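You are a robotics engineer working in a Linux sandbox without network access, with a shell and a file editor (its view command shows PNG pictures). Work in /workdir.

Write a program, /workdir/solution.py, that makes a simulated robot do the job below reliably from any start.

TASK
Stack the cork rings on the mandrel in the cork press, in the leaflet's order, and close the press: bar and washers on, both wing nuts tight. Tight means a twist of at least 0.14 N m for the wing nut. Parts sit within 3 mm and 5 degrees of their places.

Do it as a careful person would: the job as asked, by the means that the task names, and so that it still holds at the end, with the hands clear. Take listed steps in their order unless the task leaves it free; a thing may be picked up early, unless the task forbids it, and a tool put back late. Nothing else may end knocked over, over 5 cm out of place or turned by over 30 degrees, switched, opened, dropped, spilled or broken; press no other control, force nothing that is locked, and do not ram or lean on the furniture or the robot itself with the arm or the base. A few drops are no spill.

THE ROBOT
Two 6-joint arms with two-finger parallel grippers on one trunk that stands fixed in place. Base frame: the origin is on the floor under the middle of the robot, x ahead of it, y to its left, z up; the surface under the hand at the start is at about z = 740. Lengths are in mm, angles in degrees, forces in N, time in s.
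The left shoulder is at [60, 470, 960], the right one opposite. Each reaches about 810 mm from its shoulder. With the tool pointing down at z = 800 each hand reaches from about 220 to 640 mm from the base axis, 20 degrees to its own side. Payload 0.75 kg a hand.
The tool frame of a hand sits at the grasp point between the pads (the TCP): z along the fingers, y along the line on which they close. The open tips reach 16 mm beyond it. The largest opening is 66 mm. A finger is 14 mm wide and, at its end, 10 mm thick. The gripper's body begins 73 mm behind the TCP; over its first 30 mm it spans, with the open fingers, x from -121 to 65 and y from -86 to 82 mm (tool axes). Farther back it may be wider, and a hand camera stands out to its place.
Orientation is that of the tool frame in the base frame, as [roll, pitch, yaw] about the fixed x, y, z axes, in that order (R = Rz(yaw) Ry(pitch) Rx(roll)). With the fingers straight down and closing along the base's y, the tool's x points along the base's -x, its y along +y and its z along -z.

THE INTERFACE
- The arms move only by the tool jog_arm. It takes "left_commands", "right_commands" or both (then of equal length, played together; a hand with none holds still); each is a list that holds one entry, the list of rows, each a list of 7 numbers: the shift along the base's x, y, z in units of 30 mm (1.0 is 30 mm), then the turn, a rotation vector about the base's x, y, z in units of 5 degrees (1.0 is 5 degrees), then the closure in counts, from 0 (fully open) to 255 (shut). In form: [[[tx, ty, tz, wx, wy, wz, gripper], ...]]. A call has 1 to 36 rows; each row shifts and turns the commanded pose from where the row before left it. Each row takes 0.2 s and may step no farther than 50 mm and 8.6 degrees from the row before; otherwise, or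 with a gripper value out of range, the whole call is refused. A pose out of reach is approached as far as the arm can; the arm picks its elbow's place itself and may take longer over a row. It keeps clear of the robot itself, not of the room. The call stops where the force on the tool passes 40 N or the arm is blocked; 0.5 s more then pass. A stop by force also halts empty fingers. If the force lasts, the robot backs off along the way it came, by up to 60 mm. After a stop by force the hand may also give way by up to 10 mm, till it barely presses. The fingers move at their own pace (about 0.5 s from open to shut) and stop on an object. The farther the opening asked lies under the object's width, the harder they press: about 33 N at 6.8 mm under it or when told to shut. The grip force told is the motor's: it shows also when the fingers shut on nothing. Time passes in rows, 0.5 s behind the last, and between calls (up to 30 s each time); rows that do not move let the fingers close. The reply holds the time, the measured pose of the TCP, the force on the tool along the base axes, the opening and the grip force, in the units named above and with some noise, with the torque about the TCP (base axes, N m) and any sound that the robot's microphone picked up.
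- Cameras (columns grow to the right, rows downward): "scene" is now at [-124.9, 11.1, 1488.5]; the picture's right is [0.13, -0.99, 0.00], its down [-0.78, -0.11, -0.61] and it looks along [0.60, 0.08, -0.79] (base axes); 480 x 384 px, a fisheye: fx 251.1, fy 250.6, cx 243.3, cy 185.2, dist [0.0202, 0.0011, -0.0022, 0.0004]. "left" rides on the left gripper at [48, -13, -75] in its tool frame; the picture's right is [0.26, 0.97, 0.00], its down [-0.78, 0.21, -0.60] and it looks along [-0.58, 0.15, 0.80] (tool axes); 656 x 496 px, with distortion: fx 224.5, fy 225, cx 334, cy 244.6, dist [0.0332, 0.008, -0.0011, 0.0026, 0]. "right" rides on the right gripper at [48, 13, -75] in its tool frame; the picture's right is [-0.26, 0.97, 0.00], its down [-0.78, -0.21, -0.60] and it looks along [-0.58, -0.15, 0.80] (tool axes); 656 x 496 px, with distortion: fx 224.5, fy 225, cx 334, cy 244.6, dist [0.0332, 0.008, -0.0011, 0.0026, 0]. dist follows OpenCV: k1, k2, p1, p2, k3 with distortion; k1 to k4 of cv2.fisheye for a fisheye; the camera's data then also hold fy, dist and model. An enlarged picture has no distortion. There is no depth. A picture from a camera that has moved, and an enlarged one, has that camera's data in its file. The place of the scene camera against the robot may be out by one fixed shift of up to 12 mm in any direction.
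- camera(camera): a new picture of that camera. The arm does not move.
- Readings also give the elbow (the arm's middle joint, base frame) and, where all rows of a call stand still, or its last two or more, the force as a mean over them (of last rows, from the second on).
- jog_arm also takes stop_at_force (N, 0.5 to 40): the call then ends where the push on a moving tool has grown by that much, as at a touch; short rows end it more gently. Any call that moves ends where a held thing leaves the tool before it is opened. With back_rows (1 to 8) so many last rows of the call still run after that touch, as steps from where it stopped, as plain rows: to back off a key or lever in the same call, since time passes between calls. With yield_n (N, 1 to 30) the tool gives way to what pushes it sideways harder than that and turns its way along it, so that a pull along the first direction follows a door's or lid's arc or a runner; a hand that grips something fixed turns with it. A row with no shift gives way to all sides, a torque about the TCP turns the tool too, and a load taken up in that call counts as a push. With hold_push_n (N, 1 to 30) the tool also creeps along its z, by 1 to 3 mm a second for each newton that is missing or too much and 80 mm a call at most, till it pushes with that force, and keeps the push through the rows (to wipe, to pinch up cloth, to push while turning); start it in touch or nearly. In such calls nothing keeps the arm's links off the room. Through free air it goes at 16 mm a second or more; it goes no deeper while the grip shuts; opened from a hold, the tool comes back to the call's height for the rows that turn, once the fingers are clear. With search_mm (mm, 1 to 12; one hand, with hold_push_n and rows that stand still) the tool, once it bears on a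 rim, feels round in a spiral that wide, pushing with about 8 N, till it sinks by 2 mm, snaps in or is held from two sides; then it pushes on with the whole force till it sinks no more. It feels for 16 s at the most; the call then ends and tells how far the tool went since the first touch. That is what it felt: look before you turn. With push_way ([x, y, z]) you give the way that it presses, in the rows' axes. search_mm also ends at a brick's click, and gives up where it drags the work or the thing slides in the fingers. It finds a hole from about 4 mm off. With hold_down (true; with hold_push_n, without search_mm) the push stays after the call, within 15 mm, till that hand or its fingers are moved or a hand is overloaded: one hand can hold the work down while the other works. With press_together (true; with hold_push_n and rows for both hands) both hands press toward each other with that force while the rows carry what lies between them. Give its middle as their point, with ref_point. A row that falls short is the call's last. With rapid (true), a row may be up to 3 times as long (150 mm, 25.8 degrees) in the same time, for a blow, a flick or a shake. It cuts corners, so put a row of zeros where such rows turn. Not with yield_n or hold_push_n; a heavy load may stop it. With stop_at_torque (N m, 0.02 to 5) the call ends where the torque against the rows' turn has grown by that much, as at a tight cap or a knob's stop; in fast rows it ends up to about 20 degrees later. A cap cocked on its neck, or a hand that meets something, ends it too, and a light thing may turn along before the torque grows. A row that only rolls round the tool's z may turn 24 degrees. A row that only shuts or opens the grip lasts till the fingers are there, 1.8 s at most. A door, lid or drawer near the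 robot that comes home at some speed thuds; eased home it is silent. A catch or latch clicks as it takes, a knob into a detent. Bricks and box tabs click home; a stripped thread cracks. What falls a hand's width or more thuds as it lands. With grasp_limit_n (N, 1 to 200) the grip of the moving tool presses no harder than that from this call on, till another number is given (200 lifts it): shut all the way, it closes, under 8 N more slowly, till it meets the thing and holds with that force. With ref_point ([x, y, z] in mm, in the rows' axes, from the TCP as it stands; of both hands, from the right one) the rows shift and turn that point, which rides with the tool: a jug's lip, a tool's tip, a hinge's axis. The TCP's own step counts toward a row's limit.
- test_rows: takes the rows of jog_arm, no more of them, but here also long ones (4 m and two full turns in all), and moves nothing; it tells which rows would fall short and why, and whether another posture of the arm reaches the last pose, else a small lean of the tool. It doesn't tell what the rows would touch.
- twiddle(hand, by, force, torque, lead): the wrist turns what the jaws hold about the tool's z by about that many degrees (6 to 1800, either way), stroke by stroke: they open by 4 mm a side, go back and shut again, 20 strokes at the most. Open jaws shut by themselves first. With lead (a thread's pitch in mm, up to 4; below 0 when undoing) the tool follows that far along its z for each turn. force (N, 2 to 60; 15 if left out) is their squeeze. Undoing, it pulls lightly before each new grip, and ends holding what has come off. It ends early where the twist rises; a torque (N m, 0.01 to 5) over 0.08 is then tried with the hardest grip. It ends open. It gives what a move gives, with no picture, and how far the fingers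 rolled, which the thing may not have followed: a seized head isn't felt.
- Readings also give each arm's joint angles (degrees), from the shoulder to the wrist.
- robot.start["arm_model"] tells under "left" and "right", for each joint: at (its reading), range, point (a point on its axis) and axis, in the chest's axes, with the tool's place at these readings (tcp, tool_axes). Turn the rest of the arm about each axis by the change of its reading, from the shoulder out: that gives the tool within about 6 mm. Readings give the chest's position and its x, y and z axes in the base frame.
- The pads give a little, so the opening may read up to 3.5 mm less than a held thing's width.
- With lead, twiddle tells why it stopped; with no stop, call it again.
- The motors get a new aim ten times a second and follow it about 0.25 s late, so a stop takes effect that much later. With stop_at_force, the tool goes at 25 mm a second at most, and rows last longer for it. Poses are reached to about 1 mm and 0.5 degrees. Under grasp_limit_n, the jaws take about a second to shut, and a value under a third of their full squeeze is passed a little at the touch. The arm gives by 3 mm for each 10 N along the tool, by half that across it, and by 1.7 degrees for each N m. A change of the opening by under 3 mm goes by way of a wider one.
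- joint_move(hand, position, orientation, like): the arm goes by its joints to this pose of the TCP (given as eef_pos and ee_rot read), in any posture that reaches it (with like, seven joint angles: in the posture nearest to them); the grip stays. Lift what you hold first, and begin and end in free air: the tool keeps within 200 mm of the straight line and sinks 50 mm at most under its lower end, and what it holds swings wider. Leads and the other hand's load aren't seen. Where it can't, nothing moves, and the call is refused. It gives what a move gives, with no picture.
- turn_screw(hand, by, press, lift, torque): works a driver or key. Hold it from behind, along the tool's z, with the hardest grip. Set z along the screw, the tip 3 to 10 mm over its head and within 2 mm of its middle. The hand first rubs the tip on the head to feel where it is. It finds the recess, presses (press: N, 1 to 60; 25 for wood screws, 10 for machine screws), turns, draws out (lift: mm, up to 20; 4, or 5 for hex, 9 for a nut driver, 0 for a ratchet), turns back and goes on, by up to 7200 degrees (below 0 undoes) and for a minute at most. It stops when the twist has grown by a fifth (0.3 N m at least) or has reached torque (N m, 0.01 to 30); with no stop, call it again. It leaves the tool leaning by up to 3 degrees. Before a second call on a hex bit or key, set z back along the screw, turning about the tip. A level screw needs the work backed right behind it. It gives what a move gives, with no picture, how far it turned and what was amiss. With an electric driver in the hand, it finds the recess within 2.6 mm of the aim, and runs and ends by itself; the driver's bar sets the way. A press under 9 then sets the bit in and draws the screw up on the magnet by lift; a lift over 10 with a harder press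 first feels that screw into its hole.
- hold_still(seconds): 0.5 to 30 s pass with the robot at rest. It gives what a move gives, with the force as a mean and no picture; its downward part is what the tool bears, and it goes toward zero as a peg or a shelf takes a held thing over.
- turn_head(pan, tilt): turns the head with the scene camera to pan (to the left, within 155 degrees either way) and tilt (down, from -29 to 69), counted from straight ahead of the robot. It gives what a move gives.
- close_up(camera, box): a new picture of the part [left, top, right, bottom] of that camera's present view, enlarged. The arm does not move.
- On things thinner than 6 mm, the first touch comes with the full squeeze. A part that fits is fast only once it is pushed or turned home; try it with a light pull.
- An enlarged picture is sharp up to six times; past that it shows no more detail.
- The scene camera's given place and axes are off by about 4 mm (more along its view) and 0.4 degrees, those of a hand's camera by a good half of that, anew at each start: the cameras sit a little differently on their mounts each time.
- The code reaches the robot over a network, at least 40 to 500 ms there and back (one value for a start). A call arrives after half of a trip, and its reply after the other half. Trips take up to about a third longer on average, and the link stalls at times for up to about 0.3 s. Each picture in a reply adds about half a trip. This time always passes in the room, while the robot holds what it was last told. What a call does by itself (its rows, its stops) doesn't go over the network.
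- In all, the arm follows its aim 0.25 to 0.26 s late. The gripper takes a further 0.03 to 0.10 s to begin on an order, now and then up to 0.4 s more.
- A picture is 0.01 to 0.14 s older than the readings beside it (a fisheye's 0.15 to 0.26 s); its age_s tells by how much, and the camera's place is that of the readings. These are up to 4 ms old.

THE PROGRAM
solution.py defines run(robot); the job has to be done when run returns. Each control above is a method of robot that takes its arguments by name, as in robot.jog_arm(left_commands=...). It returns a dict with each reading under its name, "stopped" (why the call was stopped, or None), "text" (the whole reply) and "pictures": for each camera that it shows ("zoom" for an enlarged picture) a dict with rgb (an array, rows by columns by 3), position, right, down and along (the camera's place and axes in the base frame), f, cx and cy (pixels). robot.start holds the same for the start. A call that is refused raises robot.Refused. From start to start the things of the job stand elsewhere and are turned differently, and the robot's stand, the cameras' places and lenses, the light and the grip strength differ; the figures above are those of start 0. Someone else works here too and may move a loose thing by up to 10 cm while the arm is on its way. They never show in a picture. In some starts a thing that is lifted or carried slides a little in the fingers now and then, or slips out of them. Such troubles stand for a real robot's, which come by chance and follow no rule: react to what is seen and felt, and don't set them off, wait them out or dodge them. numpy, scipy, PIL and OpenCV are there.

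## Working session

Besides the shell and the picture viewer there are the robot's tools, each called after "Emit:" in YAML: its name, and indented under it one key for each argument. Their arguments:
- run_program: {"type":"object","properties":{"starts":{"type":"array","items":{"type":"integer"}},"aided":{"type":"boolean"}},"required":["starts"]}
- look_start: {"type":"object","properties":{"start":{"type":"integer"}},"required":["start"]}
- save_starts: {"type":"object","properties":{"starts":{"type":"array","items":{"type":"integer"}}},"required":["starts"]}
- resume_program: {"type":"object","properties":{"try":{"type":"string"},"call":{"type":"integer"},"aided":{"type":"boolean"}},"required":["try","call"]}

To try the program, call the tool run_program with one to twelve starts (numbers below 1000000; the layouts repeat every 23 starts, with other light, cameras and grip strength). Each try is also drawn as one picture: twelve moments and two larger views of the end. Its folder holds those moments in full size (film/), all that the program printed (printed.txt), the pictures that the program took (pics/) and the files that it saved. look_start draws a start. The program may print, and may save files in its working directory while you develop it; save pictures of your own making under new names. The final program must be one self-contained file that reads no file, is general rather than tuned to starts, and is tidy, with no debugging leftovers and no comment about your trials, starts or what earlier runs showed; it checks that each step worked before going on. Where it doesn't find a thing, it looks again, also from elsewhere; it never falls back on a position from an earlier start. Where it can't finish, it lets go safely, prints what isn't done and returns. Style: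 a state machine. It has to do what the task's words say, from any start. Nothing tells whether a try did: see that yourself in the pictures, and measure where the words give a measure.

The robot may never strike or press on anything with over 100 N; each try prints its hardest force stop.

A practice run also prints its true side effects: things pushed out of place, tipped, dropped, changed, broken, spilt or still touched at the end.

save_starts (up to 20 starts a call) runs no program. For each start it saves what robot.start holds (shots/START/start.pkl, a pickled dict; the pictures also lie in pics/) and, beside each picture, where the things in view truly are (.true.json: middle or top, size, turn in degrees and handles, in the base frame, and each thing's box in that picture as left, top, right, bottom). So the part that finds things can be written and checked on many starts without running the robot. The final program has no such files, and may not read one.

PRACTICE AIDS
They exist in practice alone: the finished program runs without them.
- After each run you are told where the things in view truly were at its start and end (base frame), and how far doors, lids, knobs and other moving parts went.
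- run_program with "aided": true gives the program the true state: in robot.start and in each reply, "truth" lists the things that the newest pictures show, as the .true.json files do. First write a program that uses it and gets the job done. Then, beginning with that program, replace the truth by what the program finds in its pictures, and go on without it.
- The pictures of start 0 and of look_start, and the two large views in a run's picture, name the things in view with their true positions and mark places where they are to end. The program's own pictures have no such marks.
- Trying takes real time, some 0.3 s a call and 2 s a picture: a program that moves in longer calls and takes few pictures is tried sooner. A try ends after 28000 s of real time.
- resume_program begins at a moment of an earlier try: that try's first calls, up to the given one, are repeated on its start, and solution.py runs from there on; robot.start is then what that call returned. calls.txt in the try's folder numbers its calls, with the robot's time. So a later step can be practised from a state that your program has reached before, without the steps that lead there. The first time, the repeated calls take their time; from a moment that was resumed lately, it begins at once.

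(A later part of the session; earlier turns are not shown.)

```bash
cd /workdir; cat src/d_*.py
```

```text
# ---------------------------------------------------------------------------------------------
# Finding the things in a plan of the table, pieced together from the scene camera's close-ups.
# ---------------------------------------------------------------------------------------------

PLAN_X, PLAN_Y, PLAN_PIXEL = (215, 890), (-735, 825), 0.625
COARSE = 3   # plan pixels to a pixel of the colour maps

# The logarithms of red, green and blue over those of the bare table.
TINT = {"burl": (-0.54, -0.89, -1.12), "red": (0.16, -0.86, -0.94), "plain": (0.28, 0.09, -0.27),
        "green": (-0.92, -0.24, -0.74), "board": (0.09, -0.29, -0.77)}


def make_plan(tiles):
    """One view straight down from the tiles' common eye."""
    eye = tiles[0].eye
    size = [round((high - low) / PLAN_PIXEL) for low, high in (PLAN_X, PLAN_Y)]
    plan = View(None, frame(eye, [[0, -1, 0], [-1, 0, 0], [0, 0, -1]]), [(eye[2] - TABLE) / PLAN_PIXEL] * 2,
                [(PLAN_Y[1] - eye[1]) / PLAN_PIXEL, (PLAN_X[1] - eye[0]) / PLAN_PIXEL])
    plan.rgb = np.zeros((*size, 3), np.uint8)

    def lens(view):
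        return np.array([[view.focal[0], 0, view.centre[0]], [0, view.focal[1], view.centre[1]], [0, 0, 1]])

    for top in range(0, size[0], 200):
        strip = plan.rgb[top:top + 200]
        total = np.zeros((*strip.shape[:2], 4), np.float32)
        for tile in tiles:
            inside = np.pad(np.ones(np.subtract(tile.rgb.shape[:2], 4), np.uint8), 2)
            for solid in tile.blinds:
                cv2.fillConvexPoly(inside, cv2.convexHull(np.int32(tile.project(solid.corners))), 0)
            weight = cv2.distanceTransform(inside, cv2.DIST_L1, 3)[..., None] ** 3
            mapping = lens(plan) @ plan.pose[:3, :3].T @ tile.pose[:3, :3] @ np.linalg.inv(lens(tile))
            mapping[1] -= top * mapping[2]
            total += cv2.warpPerspective(np.dstack([tile.rgb * weight, weight]), mapping, strip.shape[1::-1])
        strip[:] = total[..., :3] / (total[..., 3:] + 1e-6) + 0.5
    return plan


def blur(image, sigma):
    return cv2.GaussianBlur(image.astype(np.float32), (0, 0), sigma)


def peaks(response, count, radius, least):
    """The highest separate peaks of a map, as (column, row)."""
    response, found = response.copy(), []
    while len(found) < count and response.max() > least:
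        found.append(cv2.minMaxLoc(response)[3])
        cv2.circle(response, found[-1], int(radius), -9, -1)
    return found


def attitudes(kind):
    """The ways in which a loose part may lie, in lots from the likeliest to the rarest."""
    def leaning(tilts, ways):
        return [rot(tilt * rot_z(way)[:, 0]) for tilt in tilts for way in ways]

    if kind == "nut":
        upright = [rot_z(yaw) for yaw in range(0, 180, 15)]
        return (upright, [rot_z(yaw) @ rot([112, 0, 0]) for yaw in range(0, 360, 15)],
                [lean @ turn for lean in leaning([24], range(0, 360, 60)) for turn in upright[::2]])
    if kind == "washer":
        return [np.eye(3)], leaning([15, 28, 40], range(0, 360, 40))
    return [np.eye(3)], leaning([14, 28], range(0, 360, 45)), leaning([45], range(0, 360, 40)) + leaning([90], range(0, 180, 20))


def best_match(view, kind, guesses, reach, sigma, solids, keep=3):
    """The thing that fits the view best, from the most promising of the guessed poses: (evidence, thing)."""
    shape, found = SHAPES[kind], []
    widths = (8, 5, 3, 2, 1.5) if view.scale(guesses[0][:3, 3]) * shape.step > 4 else (4, 3, 2, 1.5)
    slid = sorted((slide(view, shape, pose, reach, solids) for pose in guesses), key=lambda s: -s[0])
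    for _, pose in slid[:keep]:
        fit, pose = fit_pose([view], shape, pose, sigma, widths, solids)
        trust = 0.4 + 1.2 * fit.count / max(len(view.outline(shape, pose, border=-1e4)[0]), 1)
        if kind == "washer":
            trust = min(trust, 0.3 + 2 * abs(unit(pose[:3, 3] - view.eye) @ pose[:3, 2]))
        found.append((fit.evidence, Thing(kind, pose, fit.score * min(1, trust))))
    return max(found, key=lambda f: f[0])


def recognise(view, kind, centre, reach, solids, depth=3):
    """Fit a small part near that centre, trying the rarer attitudes only if it fits badly."""
    evidence, best = -np.inf, None
    for rank, lot in enumerate(attitudes(kind)):
        lean = 8 if rank else 2
        match = best_match(view, kind, [frame(centre + 3 * bool(rank) * UP, axes) for axes in lot], reach,
                           [depth + 1, depth + 1, depth, lean, lean, 8], solids)
        if match[0] > evidence + 0.05 * abs(match[0]):
            evidence, best = match
        if best.score > (0.55 if kind == "nut" else 0.7):
            break
    return upright(best)


def upright(thing):
    """The same thing with its axis pointing up, if it is alike from both ends."""
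    if thing.kind == "nut" or thing.pose[2, 2] >= 0:
        return thing
    return Thing(thing.kind, thing.pose @ frame(axes=rot_y(180)), thing.score)


def rested(thing, eye, solids):
    """The thing moved along the line of sight till it just lies on what is under it."""
    ray = unit(thing.place - eye)
    under = [s for s in solids if s.high[2] < TABLE + 25 and span(s.middle, thing.place) < s.radius + 90]
    for along in np.arange(12, -30, -0.5):
        moved = Thing(thing.kind, shifted(thing.pose, along * ray), thing.score)
        if all(own.low[2] > TABLE and all(own.gap(s) > -0.8 for s in under) for own in moved.solids):
            return moved
    return thing


class Survey:
    """What a plan of the table shows."""

    def __init__(self, plan, outline=None, known=()):
        """With the table's outline and some known things, a plan of a small part of it will do."""
        self.plan, self.doubts = plan, []
        self.colour = np.log(self.shrunk(plan.rgb) + np.float32(4))
        self.busy = self.shrunk(np.einsum("ijk,ijk->ij", plan.grain, plan.grain))
        if outline is None:
            self.ground, corners = self.bare_table()
            outline = self.point(corners, TABLE)
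        self.outline = outline
        self.table = cv2.fillConvexPoly(np.zeros(self.busy.shape, np.uint8), np.int32(self.cells(outline).round()), 1)
        if known:
            self.table &= cv2.erode(np.uint8(self.shrunk(plan.rgb).any(2)), np.ones((5, 5)))
            bare = self.colour[self.table & ~self.covered(solids_of(known), 3) > 0]
            self.ground = np.median(bare, 0) if len(bare) else np.zeros(3)
        self.bright = (self.colour - self.ground)[..., 1] > 0.13

    @staticmethod
    def shrunk(image):
        return cv2.resize(image, None, fx=1 / COARSE, fy=1 / COARSE, interpolation=cv2.INTER_AREA)

    def point(self, cell, z):
        return self.plan.hit((np.asarray(cell) + 0.5) * COARSE - 0.5, z)

    def cells(self, points):
        return (self.plan.project(points) + 0.5) / COARSE - 0.5

    def bare_table(self):
        """The colour that the bare table would have at each cell, and the cells at its corners."""
        rows, columns = self.colour.shape[:2]
        v, u = np.float32(np.mgrid[-1:1:rows * 1j, -1:1:columns * 1j])
        terms = np.stack([u ** i * v ** j for i in range(5) for j in range(3) if i + j < 5], -1)
        middle = self.colour[rows // 2:3 * rows // 4, columns // 5:4 * columns // 5].reshape(-1, 3)
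        warmth = middle[:, 0] - middle[:, 2]
        self.ground = mean = np.median(middle[warmth < np.quantile(warmth, 0.4)], 0)
        plain = blur(self.busy, 6) < np.quantile(blur(self.busy, 6)[self.colour[..., 1] > mean[1] - 1], 0.6)
        for hue, brightness in ((0.06, 0.15), (0.05, 0.12), (0.05, 0.1), (0.04, 0.1), (0.04, 0.1)):
            bare = plain & (self.likeness((0, 0, 0), hue, brightness) > 0.3)
            known = terms[bare][::5]
            self.ground = mean + terms @ np.linalg.solve(known.T @ known + 5 * np.eye(terms.shape[-1], dtype="f"),
                                                         known.T @ (self.colour[bare][::5] - mean))
        bare = cv2.morphologyEx(np.uint8(self.likeness((0, 0, 0), 0.07, 0.25) > 0.3), cv2.MORPH_OPEN, np.ones((7, 7)))
        return self.ground, self.largest_hull(bare)

    @staticmethod
    def largest_hull(mask):
        contours = cv2.findContours(mask, cv2.RETR_EXTERNAL, cv2.CHAIN_APPROX_SIMPLE)[0]
        return cv2.convexHull(max(contours, key=cv2.contourArea))[:, 0] if contours else np.zeros((1, 2), np.int32)

    def likeness(self, tint, hue=0.1, brightness=0.25):
        miss = self.colour - np.minimum(self.ground + np.float32(tint), np.log(np.float32(255)))
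        level = miss.mean(2)
        return np.exp(-0.5 * (((miss - level[..., None]) ** 2).sum(2) / hue ** 2 + (level / brightness) ** 2))

    def covered(self, solids, grow=1):
        mask = np.zeros(self.table.shape, np.uint8)
        for solid in solids:
            cv2.fillConvexPoly(mask, cv2.convexHull(np.int32(np.round(self.cells(solid.corners)))), 1)
        return cv2.dilate(mask, np.ones((2 * grow + 1,) * 2)) > 0

    def patches(self, mask, size, z, count):
        """The poses of the rectangles of that size which the mask fills best."""
        mask = cv2.resize(mask.astype(np.float32), None, fx=0.5, fy=0.5, interpolation=cv2.INTER_AREA)
        cell = 2 * COARSE * PLAN_PIXEL
        half = int(np.hypot(*size) / 2 / cell) + 6
        grid = -cell * np.moveaxis(np.mgrid[-half:half + 1, -half:half + 1], 0, -1)
        best, turn = np.zeros_like(mask), np.zeros_like(mask)
        for yaw in range(-90, 90, 3):
            outside = (np.abs(grid @ rot_z(yaw)[:2, :2]) - np.divide(size, 2)).max(-1)
            core, rim = outside < 0, (outside > 3) & (outside < 15)
            kernel = np.float32(core / core.sum() - 0.7 * rim / rim.sum())
            response = cv2.filter2D(mask, -1, kernel, borderType=cv2.BORDER_CONSTANT)
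            turn[response > best], best = yaw, np.maximum(best, response)
        return [frame(self.point((2 * u + 0.5, 2 * v + 0.5), z), rot_z(turn[v, u]))
                for u, v in peaks(best, count, 12, 0.1)]

    def farther(self, pose, distance):
        return shifted(pose, distance * unit(pose[:3, 3] - self.plan.eye))

    def fixture(self, kind, mask, size, top, turns):
        guesses = [patch @ frame(-top * UP, rot_z(turn))
                   for patch in self.patches(mask, size, TABLE + top, 2) for turn in turns]
        thing = Thing(kind, np.eye(4), 0.0)
        for keep in (4, 3)[:len(guesses)]:
            thing = best_match(self.plan, kind, guesses, 15, [8, 8, 6, 0.5, 0.5, 3], (), keep)[1]
            guesses = [self.farther(thing.pose, distance) for distance in (-14, -7, 0, 7, 14)]
        return thing

    def leaflet(self):
        """The leaflet, from the foot of the one large bright sheet."""
        sheet = cv2.morphologyEx(self.bright & self.table, cv2.MORPH_CLOSE, np.ones((3, 3)))
        for contour in cv2.findContours(sheet, cv2.RETR_EXTERNAL, cv2.CHAIN_APPROX_SIMPLE)[0]:
            cv2.drawContours(sheet, [contour], 0, 1, -1)
        sheet = cv2.morphologyEx(sheet, cv2.MORPH_OPEN, np.ones((25, 25)))
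        corners = self.point(cv2.approxPolyDP(self.largest_hull(sheet), 4, True)[:, 0], TABLE)
        sides = [(a, b) for a, b in zip(corners, np.roll(corners, 1, 0)) if abs(a[1] - b[1]) > 200]
        if not sides:
            return []
        a, b = min(sides, key=lambda side: side[0][0] + side[1][0])
        return [Thing("leaflet", frame((a + b) / 2, rot_z(wrap(heading(b - a) - 90, 180))))]

    def fixtures(self):
        """The press, the boards and the leaflet. Their known sizes also set the camera's height and tilt."""
        leaflet = self.leaflet()
        free = self.table & ~self.covered(solids_of(leaflet), 3)
        board = (self.likeness(TINT["board"], 0.13, 0.25) > 0.25) & free
        things = [self.fixture("press", self.bright & free, (64, 160), BLOCK_TOP - 2, (0,)),
                  self.fixture("ring board", board, (198, 240), 8, (0, 90)),
                  self.fixture("parts board", board, (198, 210), 8, (0, 90, 180, 270))]
        things = [thing for thing in things if thing.score > 0.3]
        eye = self.plan.eye.copy()

        def camera(x):
            return nudged(self.plan.pose, np.r_[0, 0, x[:3], 0])

        def level(thing, x):
            foot = eye + (thing.place - eye) * (TABLE - eye[2]) / (thing.place[2] - eye[2])
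            return frame(foot + [*x[:2], 0], rot_z(heading(thing.pose[:3, 0]) + x[2]))

        def place(x):
            back = self.plan.pose @ inverse(camera(x))
            return [back @ level(thing, x[3 * k + 3:]) for k, thing in enumerate(things)]

        if things:
            x = snap([(self.plan, thing.shape) for thing in things], place,
                     [10, 0.5, 0.5] + [15, 15, 1] * len(things), (4, 3, 2, 1.5, 1.5)).x
            things = [Thing(thing.kind, level(thing, x[3 * k + 3:]), thing.score) for k, thing in enumerate(things)]
            self.plan.pose = camera(x)
        return things + self.leaflet()

    def floor(self, cell, known):
        """The height of the table, or of a board, at that cell."""
        point = self.point(cell, TABLE + 6)
        return TABLE + 8 * any(thing.kind.endswith("board") and thing.solids[0].holds(point) for thing in known)

    def in_front(self, known):
        """The solids that may hide a part or pass for one: all but the boards and their low pegs."""
        return [s for thing in known for s in thing.solids if not thing.kind.endswith("board") or s.high[2] > TABLE + 25]

    def bar(self, known):
        tall = self.in_front(known)
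        wood = self.bright & self.table & ~self.covered(tall, 2)
        finds = []
        for patch in self.patches(wood, (32, 156), TABLE + 16, 2):
            for lean, tilts in ((1, [(0, 0)]), (6, [(p, r) for p in (-7, 0, 7) for r in (-20, 0, 20, 90)])):
                guesses = [self.farther(patch @ frame([0, 0, -5], rot([*tilt, yaw])), distance)
                           for tilt in tilts for yaw in (-2, 0, 2) for distance in (-5, 5)]
                evidence, bar = best_match(self.plan, "bar", guesses, 12, [5, 5, 4, lean, lean, 4], tall, 2 + lean)
                finds.append((evidence * (1.05 if lean == 1 else 1), bar))
        if not finds:
            return []
        bar = max(finds, key=lambda f: f[0])[1]
        return [rested(upright(bar), self.plan.eye, solids_of(known))] if bar.score > 0.35 else []

    def rings(self, known, wanted):
        tall = self.in_front(known)
        free = self.table & ~self.covered(tall)
        likeness = {kind: self.likeness(TINT[kind], 0.13 if kind in ("red", "green") else 0.09, 0.3) for kind in RINGS}
        likeness["plain"] *= likeness["plain"] > self.likeness(TINT["board"], 0.09, 0.3)
        found = []
        for kind in (kind for kind in RINGS if wanted.count(kind)):
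            blob = blur(likeness[kind] * free, 4) - blur(likeness[kind] * free, 12)
            for cell in peaks(blob, wanted.count(kind) + 4, 9, max(0.03, 0.2 * blob.max())):
                centre = self.point(cell, self.floor(cell, known) + HEIGHT[kind] * 0.8) - 0.3 * HEIGHT[kind] * UP
                if len(self.choose(found, (), [kind] * wanted.count(kind), 0.6)) == wanted.count(kind):
                    break
                ring = recognise(self.plan, kind, centre, 10, tall)
                face = self.cells(apply(ring.pose, circle(10, HEIGHT[kind] / 2 * UP, 24)[:, 0]))
                share = np.quantile(View.sample(likeness[kind], face), 0.75)
                found.append(Thing(kind, ring.pose, ring.score * min(1, 0.4 + 2 * share)))
        return self.choose(found, known, wanted, 0.38)

    def unexplained(self, known):
        """The strength of the edges on the table that the known things don't account for."""
        explained = np.uint8(self.covered(self.in_front(known), 2) | (cv2.erode(self.table, np.ones((7, 7))) == 0))
        for board in (thing for thing in known if thing.kind.endswith("board")):
            for cell in self.cells(apply(board.pose, self.plan.outline(board.shape, board.pose)[0])):
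                cv2.circle(explained, tuple(map(int, np.round(cell))), 2, 1, -1)
        return self.busy * (explained == 0)

    def fittings(self, known, wanted):
        """Washers and nuts: sought wherever there are round edges, or any that aren't explained."""
        x, y = np.meshgrid(*[np.arange(-23, 24) * PLAN_PIXEL] * 2)
        rims = sum(np.exp(-((np.hypot(x, y) - radius) / 0.7) ** 2) for radius in (4.5, 11.6))
        kernels = [np.float32(wave(2 * np.arctan2(y, x)) * rims / rims.sum()) for wave in (np.cos, np.sin)]
        rounds = sum(cv2.filter2D(self.plan.grain[..., k], -1, kernel) for k, kernel in enumerate(kernels))
        rounds = self.shrunk(cv2.dilate(rounds, np.ones((3, 3)))) * self.table
        rounds[self.covered(solids_of(t for t in known if t.kind not in FIXTURES[:3]))] = 0
        found = []
        for cell in peaks(rounds, 6, 9, 0.08) + peaks(blur(self.unexplained(known), 4), 12, 9, 0.012):
            if any(thing.score > 0.6 and span(self.point(cell, thing.place[2]), thing.place) < 18 for thing in found):
                continue
            sure = [thing.kind for thing in self.choose(found, (), wanted, 0.7)]
            for kind in (kind for kind in ("washer", "nut") if sure.count(kind) < wanted.count(kind)):
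                centre = self.point(cell, self.floor(cell, known) + HEIGHT[kind] * 0.8) - 0.3 * HEIGHT[kind] * UP
                thing = recognise(self.plan, kind, centre, 12, self.in_front(known))
                found.append(Thing(kind, thing.pose, thing.score * (1.25 if kind == "nut" else 1)))
                if found[-1].score > 0.7:
                    break
        self.doubts += [thing.place for thing in sorted(found, key=lambda t: -t.score) if 0.3 < thing.score <= 0.5]
        return self.choose(found, known, wanted, 0.5)

    def choose(self, found, known, wanted, least):
        """The best of the finds that don't overlap, and of each kind no more than are wanted."""
        chosen = []
        for thing in sorted(found, key=lambda t: -t.score):
            room = sum(t.kind == thing.kind for t in chosen) < wanted.count(thing.kind)
            free = all(own.gap(s) > -3 for s in solids_of(t for t in known if t.kind in HEIGHT) for own in thing.solids)
            if room and free and thing.score > least and all(span(thing.place, t.place) > 18 for t in chosen):
                chosen.append(thing)
        return [rested(thing, self.plan.eye, solids_of(known)) for thing in chosen]

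    def mandrel(self, known):
        for board in (thing for thing in known if thing.kind == "parts board"):
            pose = frame(apply(board.pose, STAND + HEIGHT["mandrel"] / 2 * UP))
            fit, pose = fit_pose([self.plan], SHAPES["mandrel"], pose, [0.7, 0.7, 0.3, 0.7, 0.7, 0], solids=board.solids)
            if fit.score > 0.25:
                return [Thing("mandrel", pose, fit.score)]
        return []

    def fallen_mandrel(self, known):
        guesses = [patch @ frame(axes=rot([90, 0, 0])) @ frame(axes=rot_y(yaw))
                   for patch in self.patches(self.unexplained(known) > 0.05, (9, 176), TABLE + ROD, 4) for yaw in (-1.5, 1.5)]
        if not guesses:
            return []
        rod = best_match(self.plan, "mandrel", guesses, 12, [5, 5, 3, 3, 3, 3], self.in_front(known))[1]
        return [rested(rod, self.plan.eye, solids_of(known))] if rod.score > 0.45 else []

    def parts(self, known, wanted):
        """The loose parts of the wanted kinds, one entry of wanted for each."""
        found = self.mandrel(known) if "mandrel" in wanted else []
        found += self.bar(known + found) if "bar" in wanted else []
        found += self.rings(known + found, wanted)
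        if "mandrel" in wanted and all(thing.kind != "mandrel" for thing in found):
            found += self.fallen_mandrel(known + found)
        return found + self.fittings(known + found, wanted)
```

```bash
cd /workdir; cat src/e_*.py src/f_*.py
```

```text
# ---------------------------------------------------------------------------------------------
# The arm's kinematics, and how its true pose differs from its readings.
# ---------------------------------------------------------------------------------------------

SIDES = {"left": 1, "right": -1}
UPPER_ARM, FOREARM, HAND = np.array([59.55, 0, 300]), 300.0, 199.7
JOINT_LOW, JOINT_HIGH = np.array([-100, -95, 26, -160, 15, -165]), np.array([100, 68, 170, 160, 118, 165])


def shoulder(side):
    return np.array([60.0, 470.0 * SIDES[side], 960.0])


def links(side, q):
    """The frames of the upper arm, the forearm and the tool at the joint angles q."""
    upper = frame(shoulder(side), rot_z(q[0]) @ rot_y(q[1]))
    fore = upper @ frame(UPPER_ARM, rot_y(q[2]) @ rot_z(q[3]))
    return upper, fore, fore @ frame(FOREARM * UP, rot_y(q[4]) @ rot_z(q[5])) @ frame(HAND * UP)


def forward(side, q):
    return links(side, q)[2]


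def solve(side, pose):
    """The joint angles for a tool pose; the arm stretched toward it if it is out of reach."""
    wrist = pose[:3, 3] - HAND * pose[:3, 2] - shoulder(side)
    a, d = np.linalg.norm(UPPER_ARM), np.linalg.norm(wrist)
    lean = angle_between(wrist, UP)
    inner, outer = (math.degrees(math.acos(max(-1, min(1, (u * u + d * d - v * v) / (2 * u * d)))))
                    for u, v in ((a, FOREARM), (FOREARM, a)))
    pitch = lean - inner - angle_between(UPPER_ARM, UP)
    hand = (rot_z(heading(wrist)) @ rot_y(lean + outer)).T @ pose[:3, :3]
    return np.array([heading(wrist), pitch, lean + outer - pitch, heading(hand[:, 2]),
                     angle_between(hand[:, 2], UP), heading([-hand[2, 0], hand[2, 1]])])


def strain(q, leeway=0):
    """What a posture costs: near zero when it is easy, infinite beyond the joints' ranges."""
    slack = np.minimum(q - JOINT_LOW, JOINT_HIGH - q) + leeway
    if slack.min() < 0:
        return np.inf
    return np.exp(-slack / 8).sum() + 2 * np.exp(-slack[2] / 12) + (q[3] / 150) ** 2 + (q[5] / 220) ** 2


def pointing(azimuth, tilt):
    """Tool axes that point down and, by tilt, toward the azimuth, with the hand's camera trailing."""
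    return rot_z(azimuth) @ rot_y(180 - tilt)


class Calibration:
    """A Kalman filter for where one hand and its camera truly are, given the arm's readings."""

    OFFSET, SAG, BASE, MOUNT, LOCAL = (slice(6 * k, 6 * k + 6) for k in range(5))
    SPREAD = np.array([3, 3, 3, 3, 3, 3, 0.01, 0.6, 0.8, 2, 2, 2, 12, 12, 8, 0.2, 0.2, 0.01,
                       2.5, 2.5, 2.5, 0.22, 0.22, 0.22, 0.6, 0.6, 0.6, 0.15, 0.15, 0.15])
    PICTURE_NOISE = np.diag([0.4, 0.4, 0.4, 0.1, 0.1, 0.1]) ** 2

    def __init__(self, side, mount):
        self.side, self.mount = side, mount
        self.x, self.covariance = np.zeros(30), np.diag(self.SPREAD ** 2)
        self.posture = np.zeros(6)

    def weight_torques(self, q):
        upper, fore, tool = links(self.side, q)
        wrist = apply(fore, FOREARM * UP)
        pitch_axis = (tool[:3, :3] @ rot_z(-q[5]))[:, 1]
        joints = [(upper[:3, 3], upper[:3, 1]), (fore[:3, 3], upper[:3, 1]),
                  (wrist, fore[:3, 2]), (wrist, pitch_axis), (wrist, tool[:3, 2])]
        masses = [(apply(tool, [-20, 0, -110]), 0.7), ((fore[:3, 3] + wrist) / 2, 0.6),
                  (apply(upper, UPPER_ARM / 2), 0.8)]
        return np.array([0] + [sum(0.0098 * mass * (axis[1] * (place - point)[0] - axis[0] * (place - point)[1])
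                                   for place, mass in masses[:count])
                               for (point, axis), count in zip(joints, (3, 2, 1, 1, 1))])

    def tool(self, q, x=None):
        """The true tool pose at the joint readings q."""
        x = self.x if x is None else x
        pose = forward(self.side, q + x[self.OFFSET] + x[self.SAG] * self.weight_torques(q))
        base = frame(shoulder(self.side))
        return nudged(nudged(base, x[self.BASE]) @ inverse(base) @ pose, x[self.LOCAL] * self.kinship(q))

    def camera(self, q, x=None):
        x = self.x if x is None else x
        return self.tool(q, x) @ nudged(self.mount, x[self.MOUNT])

    def joints(self, pose, rounds=4):
        """The joint readings at which the tool truly has that pose."""
        q = solve(self.side, pose)
        for _ in range(rounds):
            q = solve(self.side, nudged(forward(self.side, q), difference(pose, self.tool(q))))
        return q

    def kinship(self, q):
        """How much of the small error that was last seen still holds at the posture q."""
        return np.exp(-np.sum(((q - self.posture) / 45) ** 2))

    def expect(self, q):
        """Move on to the posture q: the camera's slope by the parameters and its pose's covariance."""
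        kept = np.ones(30)
        kept[self.LOCAL], self.posture = min(self.kinship(q), 0.97), q
        self.x = self.x * kept
        self.covariance = self.covariance * np.outer(kept, kept) + np.diag((1 - kept ** 2) * self.SPREAD ** 2)
        camera = self.camera(q)
        slope = jacobian(lambda x: difference(self.camera(q, x), camera), self.x, np.full(30, 0.01))[1]
        return slope, slope @ self.covariance @ slope.T + self.PICTURE_NOISE

    def learn(self, slope, miss, noise):
        gain = self.covariance @ slope.T @ np.linalg.inv(slope @ self.covariance @ slope.T + noise)
        self.x = self.x + gain @ miss
        self.covariance = self.covariance - gain @ slope @ self.covariance

    def register_mount(self, items, offsets):
        """Learn from (view, finger) pairs, each finger at its offset from the tool; tells whether they fit."""
        view, fits = items[0][0], []
        _, pixels, normals = map(np.concatenate, zip(*(view.outline(shape, offset)
                                                       for (_, shape), offset in zip(items[:2], offsets))))
        peak = np.subtract(cv2.minMaxLoc(blur(view.votes(pixels, normals, 90), 3))[3], 90)
        across = -self.mount[:3, :2] @ peak / view.scale(np.zeros(3))
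        for depth in (-4, 0, 4):
            guess = np.r_[across + depth * self.mount[:3, 2], 0, 0, 0]
            fit = snap(items, lambda x: [self.mount @ inverse(nudged(self.mount, guess + x)) @ offset
                                         for offset in offsets], [3, 3, 3, 0.2, 0.2, 0.2], (14, 9, 6, 4, 3, 2))
            fits.append((fit, guess + fit.x))
        fit, mount = max(fits, key=lambda f: f[0].score)
        if fit.score > 0.4:
            self.learn(np.eye(30)[self.MOUNT], mount - self.x[self.MOUNT],
                       np.linalg.inv(fit.information / 20 + 1e-3 * np.eye(6)))
        return fit.score > 0.4

    def register(self, view, q, landmarks, solids):
        """Learn from a wide picture of known things, if they are recognised.

        Gives the small motion that still takes them to where this picture shows them, or None.
        """
        slope, covariance = self.expect(q)
        view.pose = self.camera(q)
        fit, pose = find_camera(view, covariance, landmarks, solids)
        if fit is None:
            return None
        noise = np.linalg.inv(fit.information / 12 + 1e-4 * np.eye(6)) + self.PICTURE_NOISE
        miss = difference(pose, view.pose)
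        if miss @ np.linalg.solve(covariance + noise, miss) > 60:
            return None
        self.learn(slope, miss, noise)
        view.pose = self.camera(q)
        return view.pose @ inverse(pose)


def find_camera(view, covariance, landmarks, solids):
    """The camera pose, within that covariance, from which the landmarks meet the picture's edges."""
    seen = [(thing, view.outline(thing.shape, thing.pose, solids, border=25)) for thing in landmarks]
    seen = [(thing, outline) for thing, outline in seen if len(outline[0]) > 10]
    if not seen:
        return None, None
    points = np.concatenate([apply(thing.pose, outline[0]) for thing, outline in seen]) - view.eye
    a, b = np.concatenate([outline[2] for _, outline in seen]).T
    chance = np.random.default_rng(0)
    some = chance.permutation(len(points))[:300]
    points, twice = points[some], np.c_[a * a - b * b, 2 * a * b][some]
    root = np.linalg.cholesky(covariance).T
    doubt = np.radians(np.sqrt(np.trace(covariance[3:, 3:]))) * view.focal[0]
    trials, start = np.zeros((1, 6)), view.pose
    for blurring, spread, count in ((3, 1.2, 8000), (2, 3 / doubt, 3000), (1, 1.5 / doubt, 1500))[int(doubt < 4):]:
        if doubt > 1.5:
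            spread = 1.2 if len(trials) == 1 else min(spread, 0.5)
            trials = trials[chance.integers(len(trials), size=count)] + spread * chance.normal(size=(count, 6)) @ root
            grain, scores = blur(view.grain, blurring), []
            for lot in np.split(trials, count // 250):
                axes = Rotation.from_rotvec(lot[:, 3:], degrees=True).as_matrix() @ start[:3, :3]
                met = view.sample(grain, view.pixel((points - lot[:, None, :3]) @ axes))
                scores.extend(np.maximum((met * twice).sum(2), 0).sum(1))
            trials = trials[np.argsort(scores)[:-41:-1]]
    sigma, fits = 2 * np.sqrt(np.diag(covariance)), []
    for trial in trials[:30:10]:
        view.pose = nudged(start, trial)
        fit = snap([(view, thing.shape) for thing, _ in seen],
                   lambda x: [view.pose @ inverse(nudged(view.pose, x)) @ thing.pose for thing, _ in seen],
                   sigma, (4, 2.5, 1.5) if doubt > 4 else (2, 1.5), solids)
        fits.append((fit, nudged(view.pose, fit.x)))
    view.pose = start
    fit, pose = max(fits, key=lambda f: f[0].evidence)
    return (fit, pose) if fit.score > 0.33 and fit.count > 80 else (None, None)


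# ---------------------------------------------------------------------------------------------
# One arm: its body, its motions and its camera.
# ---------------------------------------------------------------------------------------------

WIDEST, TIP = 66.0, 16.0


def block(xs, ys, zs):
    return Shape(1).box(xs, ys, zs, drawn=False).solids[0]


def finger_shape(side):
    """A finger in the tool's axes, with the inner edge of its tip at y = 0."""
    def section(back):
        xs, ys = (-1.5 - 0.357 * back, 8.5 + 0.193 * back), (0.101 * back - 0.1, min(1.6 + 0.451 * back, 26))
        return np.array([(xs[i], side * ys[k], TIP - back) for i, k in ((0, 0), (1, 0), (1, 1), (0, 1))])

    tip, near, pocket = section(0), section(22), np.array([2.25, side * 1.7, -1.74])
    shape = Shape(1.0).draw(segment(tip[0], tip[1], 0.8), *(segment(tip[k], near[k], 1) for k in range(3)),
                            *(segment(pocket, pocket + 0.6 * (near[k] - tip[k]), 1.3) for k in range(2)))
    shape.solids.append(Solid(np.concatenate([tip, section(54), section(72), section(72) - 17 * UP])))
    return shape


FINGERS = {side: finger_shape(side) for side in (-1, 1)}
HAND_BODY = [block((-35, 30), (-84, 84), (-105, -73)), block((28, 65), (-30, 30), (-100, -73)),
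             block((-121, -35), (-32, 32), (-160, -97)), block((-40, 35), (-45, 45), (-225, -105))]
FOREARM_BODY = block((-30, 30), (-35, 35), (0, FOREARM))


def fingers(tool, opening):
    return [shape.solids[0].at(tool @ frame([0, side * opening / 2, 0])) for side, shape in FINGERS.items()]


class Obstacles:
    """Solids standing on the table, to be kept clear of."""

    def __init__(self, solids):
        self.solids = solids
        self.low, self.high = (np.array([getattr(s, end) for s in self.solids]).reshape(-1, 3)
                               for end in ("low", "high"))

    def gap(self, solid, enough, floor=True):
        """The solid's distance from the nearest of them, up to enough; without floor, all under it is ignored."""
        near = (np.maximum(self.low - solid.high, solid.low - self.high) < enough).all(1)
        near &= floor | (self.high[:, 2] > solid.low[2] + 1)
        above = solid.low[2] - TABLE
        return min(enough, above if floor or above < -1 else enough,
                   *(solid.gap(self.solids[k]) for k in np.flatnonzero(near)))

    def finger_room(self, tool, opening, enough=20, floor=True):
        return min(self.gap(solid, enough, floor) for solid in fingers(tool, opening))

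    def body_room(self, side, tool, enough=25):
        forearm = FOREARM_BODY.at(links(side, solve(side, tool))[1])
        return min(self.gap(solid, enough) for solid in (forearm, *(solid.at(tool) for solid in HAND_BODY)))

    def room(self, side, tool, opening, enough):
        return self.finger_room(tool, opening, enough), self.body_room(side, tool, enough)


class Arm:
    """Moves one hand to true poses. The joints stick, so their slack is tracked and taken up."""

    SLACK = np.array([0.12, 0.95, 0.4, 0.1, 0.13, 0.13])

    def __init__(self, robot, side):
        self.robot, self.side = robot, side
        self.read(robot.start)
        self.lens = View.of(robot.start["pictures"][side])
        self.calibration = Calibration(side, inverse(forward(side, self.q)) @ self.lens.pose)
        self.aim = forward(side, self.q)   # the commanded pose
        self.slack, self.closure = np.zeros(6), 0
        self.mounted = False               # whether the camera's place on the hand is known
        self.load, self.width = None, 0    # the thing in the fingers, in the tool's frame, and its width there

    def read(self, reply):
        self.angles = reply[f"{self.side}_joint angles"]
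        self.q = np.array(self.angles, float)[[0, 1, 3, 4, 5, 6]]
        self.q[[0, 3, 5]] *= -SIDES[self.side]
        self.opening, self.squeeze = reply[f"{self.side}_opening"], reply[f"{self.side}_finger_force"]
        self.force = np.array(reply.get(f"{self.side}_mean force", reply[f"{self.side}_wrist_force"]))
        self.torque = np.array(reply[f"{self.side}_ft_torque"])
        self.stopped = reply.get("stopped")

    @property
    def pose(self):
        return self.calibration.tool(self.q)

    @property
    def held(self):
        """The thing in the fingers, in the base frame."""
        return Thing(self.load.kind, self.pose @ self.load.pose)

    @property
    def holding(self):
        return self.load is not None and max(self.width - 4, 0.8) < self.opening < self.width + 1.5

    @property
    def bearing(self):
        """The downward push that the shoulder's motor gives, its friction included, in N."""
        upper, _, tool = links(self.side, self.q)
        arm = (tool[:3, 3] - upper[:3, 3]) / 1000
        return -(np.cross(arm, self.force) + self.torque) @ upper[:3, 1] / np.hypot(*arm[:2])

    def jog(self, steps, **options):
        """Play steps (shift in mm, turn in degrees) of the commanded pose; tells whether all were played."""
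        rows = [[*map(float, np.divide(step, [30, 30, 30, 5, 5, 5])), self.closure] for step in steps]
        for lot in np.array_split(np.arange(len(rows)), -(-len(rows) // 36)):
            self.read(self.robot.jog_arm(**{f"{self.side}_commands": [[rows[k] for k in lot]]}, **options))
            if self.stopped:
                self.aim, self.slack = forward(self.side, self.q), np.zeros(6)
                return False
            for k in lot:
                self.aim = nudged(self.aim, steps[k])
        return True

    def anchor(self):
        """In free air, command the aim outright: from then on it is known exactly, until a stop."""
        angles = Rotation.from_matrix(self.aim[:3, :3]).as_euler("xyz", degrees=True)
        self.read(self.robot.joint_move(hand=self.side, position=self.aim[:3, 3].tolist(),
                                        orientation=angles.tolist(), like=list(self.angles)))

    def relax(self):
        """Bring the commands to the middle of the joints' slack, where the arm doesn't creep."""
        middle = forward(self.side, solve(self.side, self.aim) - self.slack)
        self.jog([difference(middle, self.aim)])
        self.slack = np.zeros(6)

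    def roll(self, angle, pace=23, **options):
        """Turn the last joint alone, by about pace degrees a row."""
        count = int(abs(angle) / pace) + 1
        return self.jog([np.r_[0, 0, 0, self.aim[:3, 2] * angle / count]] * count, **options)

    def follow(self, postures, rest=2, touch=False, **options):
        """Go through these postures, one to a row, each joint's command leading it by its slack.

        With touch the shoulder keeps what it has fallen behind, and so presses a little harder each time.
        """
        start, lead, aim, steps = self.q, self.slack, self.aim, []
        sag = wrap(solve(self.side, aim) - start - lead)
        low, high = -self.SLACK, self.SLACK.copy()
        if touch:
            high[1] = max(high[1], lead[1])
        for before, posture in zip([start, *postures], postures):
            lead = np.clip(lead + 25 * (posture - before), low, high)
            last, aim = aim, forward(self.side, posture + sag + lead)
            step = difference(aim, last)
            parts = int(max(np.linalg.norm(step[:3]) / 48, np.linalg.norm(step[3:]) / 8.4)) + 1
            steps += [step / parts] * parts
        done = self.jog(steps + [np.zeros(6)] * rest, **options)
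        if done:
            behind = lead + postures[-1] - self.q
            moved = np.abs(self.q - start) > 0.25
            self.slack = behind if touch else np.where(moved, lead, np.clip(behind, -self.SLACK, self.SLACK))
            record(self, start, postures, lead, touch)
        return done

    @staticmethod
    def eased(count):
        share = np.arange(1, count + 1) / count
        return 0.3 * share + 0.7 * share * share * (3 - 2 * share)

    def swing_to(self, q, pace=30):
        """Go straight in joint space, by about pace mm a row."""
        way = difference(forward(self.side, q), forward(self.side, self.q))
        length = max(np.linalg.norm(way[:3]), 5 * np.linalg.norm(way[3:]), 3 * np.abs(q - self.q).max())
        return self.follow([self.q + share * (q - self.q) for share in self.eased(int(length / pace) + 2)])

    def glide(self, pose, pace=8, **options):
        """Go straight to a true tool pose, by about pace mm a row."""
        start, goal = forward(self.side, self.q), forward(self.side, self.calibration.joints(pose))
        way = difference(goal, start)
        count = int(max(np.linalg.norm(way[:3]), 3 * np.linalg.norm(way[3:])) / pace) + 1
        shares = np.arange(1, count + 1) / count if options else self.eased(count)
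        return self.follow([solve(self.side, nudged(start, share * way)) for share in shares], **options)

    def levers(self, point, rise):
        """The joint changes for a unit nudge of a point of the hand, sparing the sticky joints."""
        def travel(q):
            return difference(forward(self.side, q) @ frame(point), forward(self.side, self.q) @ frame(point))

        yaw = 8 if self.load and self.load.kind == "bar" else 1
        weights = np.array([10, 10, 10 * rise, 1, 1, yaw])[:, None]
        free = [0, 1, 3, 4, 5] if rise else [0, 3, 4, 5]
        slope = jacobian(travel, self.q, np.full(6, 0.01))[1][:, free] * weights
        change = np.zeros((6, 6))
        change[free] = np.linalg.solve(slope.T @ slope + 0.3 * np.eye(len(free)), (slope * weights).T)
        return change

    def arc(self, point):
        """How a point of the hand moves for each millimetre that the shoulder alone lowers it."""
        way = apply(self.calibration.tool(self.q + np.eye(6)[1]), point) - apply(self.pose, point)
        return way / -way[2]

    def sink(self, nudge, point):
        """Nudge a point of the hand softly downward: with the wrist first, and then the shoulder."""
        change = self.levers(point, True) @ nudge
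        down = np.eye(6)[1] * max(change[1], 0)
        change[1] = 0
        return self.follow([self.q + change + share * down for share in np.linspace(0, 1, int(down[1] / 0.25) + 2)],
                           touch=True)

    def rub(self, pose):
        """Go straight to a true tool pose, pressing down lightly all the way."""
        start, goal = self.q, self.calibration.joints(pose)
        count = int(span(pose[:3, 3], self.pose[:3, 3]) / 4) + 2
        return self.follow([start + share * (goal - start) + np.eye(6)[1] for share in np.linspace(0, 1, count)])

    def settle(self, pose, point=(0, 0, 0), level=0.5, height=1.0, tries=8):
        """Bring the hand to a true pose, with that point of it to within level and height mm."""
        for _ in range(tries):
            miss = difference(pose @ frame(point), self.pose @ frame(point))
            if np.linalg.norm(miss[:3]) > 4 or np.linalg.norm(miss[3:]) > 1.6:
                done = self.glide(pose, 5)
            elif np.hypot(*miss[:2]) > level or abs(miss[2]) > height:
                done = self.follow([self.q + self.levers(point, abs(miss[2]) > 0.6 * height) @ miss])
            else:
                return True
            if not done:
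                return False
        return np.linalg.norm(miss[:3]) < 2 * (level + height)

    def grip(self, opening, **options):
        """Set the fingers' opening; 0 shuts them on whatever is between them."""
        self.closure = int(round(255 * np.clip(1 - opening / WIDEST, 0, 1)))
        return self.jog([np.zeros(6)] * 4, **options)

    def clear_way(self, a, b, ends, obstacles, margin):
        """Whether the hand and its load keep clear from posture a to b; near the ends, less room will do."""
        length = 8 * np.abs(b - a)[:3].max() + 3 * np.abs(b - a)[3:].max()
        for share in np.linspace(0, 1, int(length / min(15, 2 * margin)) + 2):
            tool = self.calibration.tool(a + share * (b - a))
            need = min(margin, 0.25 * min(np.linalg.norm(tool[:3, 3] - end) for end in ends) - 2)
            load = Thing(self.load.kind, tool @ self.load.pose).solids if self.load else []
            if min(*obstacles.room(self.side, tool, self.opening, margin),
                   *(obstacles.gap(solid, margin) for solid in load)) < need:
                return False
        return True

    def raised(self, q, z, drawn_in=0):
        """A posture like q with the tool at least at the height z, drawn in as far as that takes."""
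        tool = forward(self.side, q)
        inward = unit((shoulder(self.side) - tool[:3, 3]) * [1, 1, 0])
        for back in range(drawn_in, 300, 20):
            above = solve(self.side, shifted(tool, max(z - tool[2, 3], 0) * UP + back * inward))
            if above[2] > JOINT_LOW[2] + 5:
                break
        if np.abs(above - q)[[3, 5]].max() > 60:
            above[[3, 5]] = q[[3, 5]]
        return np.clip(above, JOINT_LOW, JOINT_HIGH)

    def lifts(self, q):
        """Ways from a posture up into free air: none, straight up, or first to one side."""
        ways = [[self.raised(q, z, back)] for z in (830, 900, 990, 1060, 1130) for back in (0, 100)]
        for way in range(0, 360, 30):
            aside = solve(self.side, shifted(forward(self.side, q), rot_z(way) @ [90, 0, 40]))
            if strain(aside, 2) < np.inf and np.abs(aside - q).max() < 45:
                ways.append([aside, self.raised(aside, 1020)])
        return [[]] + ways

    def route(self, goal, obstacles):
        """The shortest of a few ways up, over and down to the goal posture that keeps clear."""
        ends = [self.calibration.tool(q)[:3, 3] for q in (self.q, goal)]

        @cache
        def clear(a, b, margin):
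            return self.clear_way(np.array(a), np.array(b), ends, obstacles, margin)

        def length(way):
            return np.linalg.norm(np.diff(way, axis=0) * [1, 1, 1, 0.4, 0.4, 0.3], axis=1).sum() + 5 * len(way)

        ways = sorted(([self.q, *up, *down[::-1], goal] for up, down in product(self.lifts(self.q), self.lifts(goal))),
                      key=length)
        for margin in (25, 12, 5):
            for way in ways:
                legs = [(tuple(a), tuple(b)) for a, b in zip(way, way[1:])]
                if all(clear(*leg, margin) for leg in (legs[-1], *legs)):
                    return way[1:]
        return None

    def travel(self, pose, obstacles):
        """Go to a true tool pose through free air; tells whether the hand got there."""
        way = self.route(self.calibration.joints(pose), obstacles)
        if way is None or not all(self.swing_to(q, 22 if self.load else 30) for q in way):
            return False
        return np.linalg.norm(difference(pose, self.pose)[:3]) < 4 or self.glide(pose)

    def look(self, points=None, border=0):
        """A picture from the hand: wide, or enlarged to hold these points and border mm round them."""
        self.lens.pose = self.calibration.camera(self.q)
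        if points is None:
            view = View.of(self.robot.camera(camera=self.side)["pictures"][self.side])
        else:
            pixels, size = self.lens.project(points), np.array(self.lens.rgb.shape[1::-1])
            extent = np.ptp(pixels, axis=0) + 2 * border * self.lens.scale(np.mean(points, 0))
            half = size / 2 * np.clip((extent / size).max(), 1 / 5, 0.8)
            middle = np.clip((pixels.min(0) + pixels.max(0)) / 2, half, size - half)
            box = [int(round(value)) for value in (*(middle - half), *(middle + half))]
            view = View.of(self.robot.close_up(camera=self.side, box=box)["pictures"]["zoom"])
        view.pose = self.lens.pose
        view.blinds = fingers(self.pose, self.opening) + (self.held.solids if self.load and points is None else [])
        return view

    def find_fingers(self):
        """Learn how the camera sits on the hand from how it sees the fingertips."""
        items, offsets = [], []
        for opening in (26, WIDEST):
            self.grip(opening)
            view = self.look(apply(self.pose, [[0, -opening / 2, 0], [0, opening / 2, 0]]), 22)
            view.pose, view.blinds = self.calibration.mount, []
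            items += [(view, shape) for shape in FINGERS.values()]
            offsets += [frame([0, side * self.opening / 2, 0]) for side in FINGERS]
        return self.calibration.register_mount(items, offsets)
```

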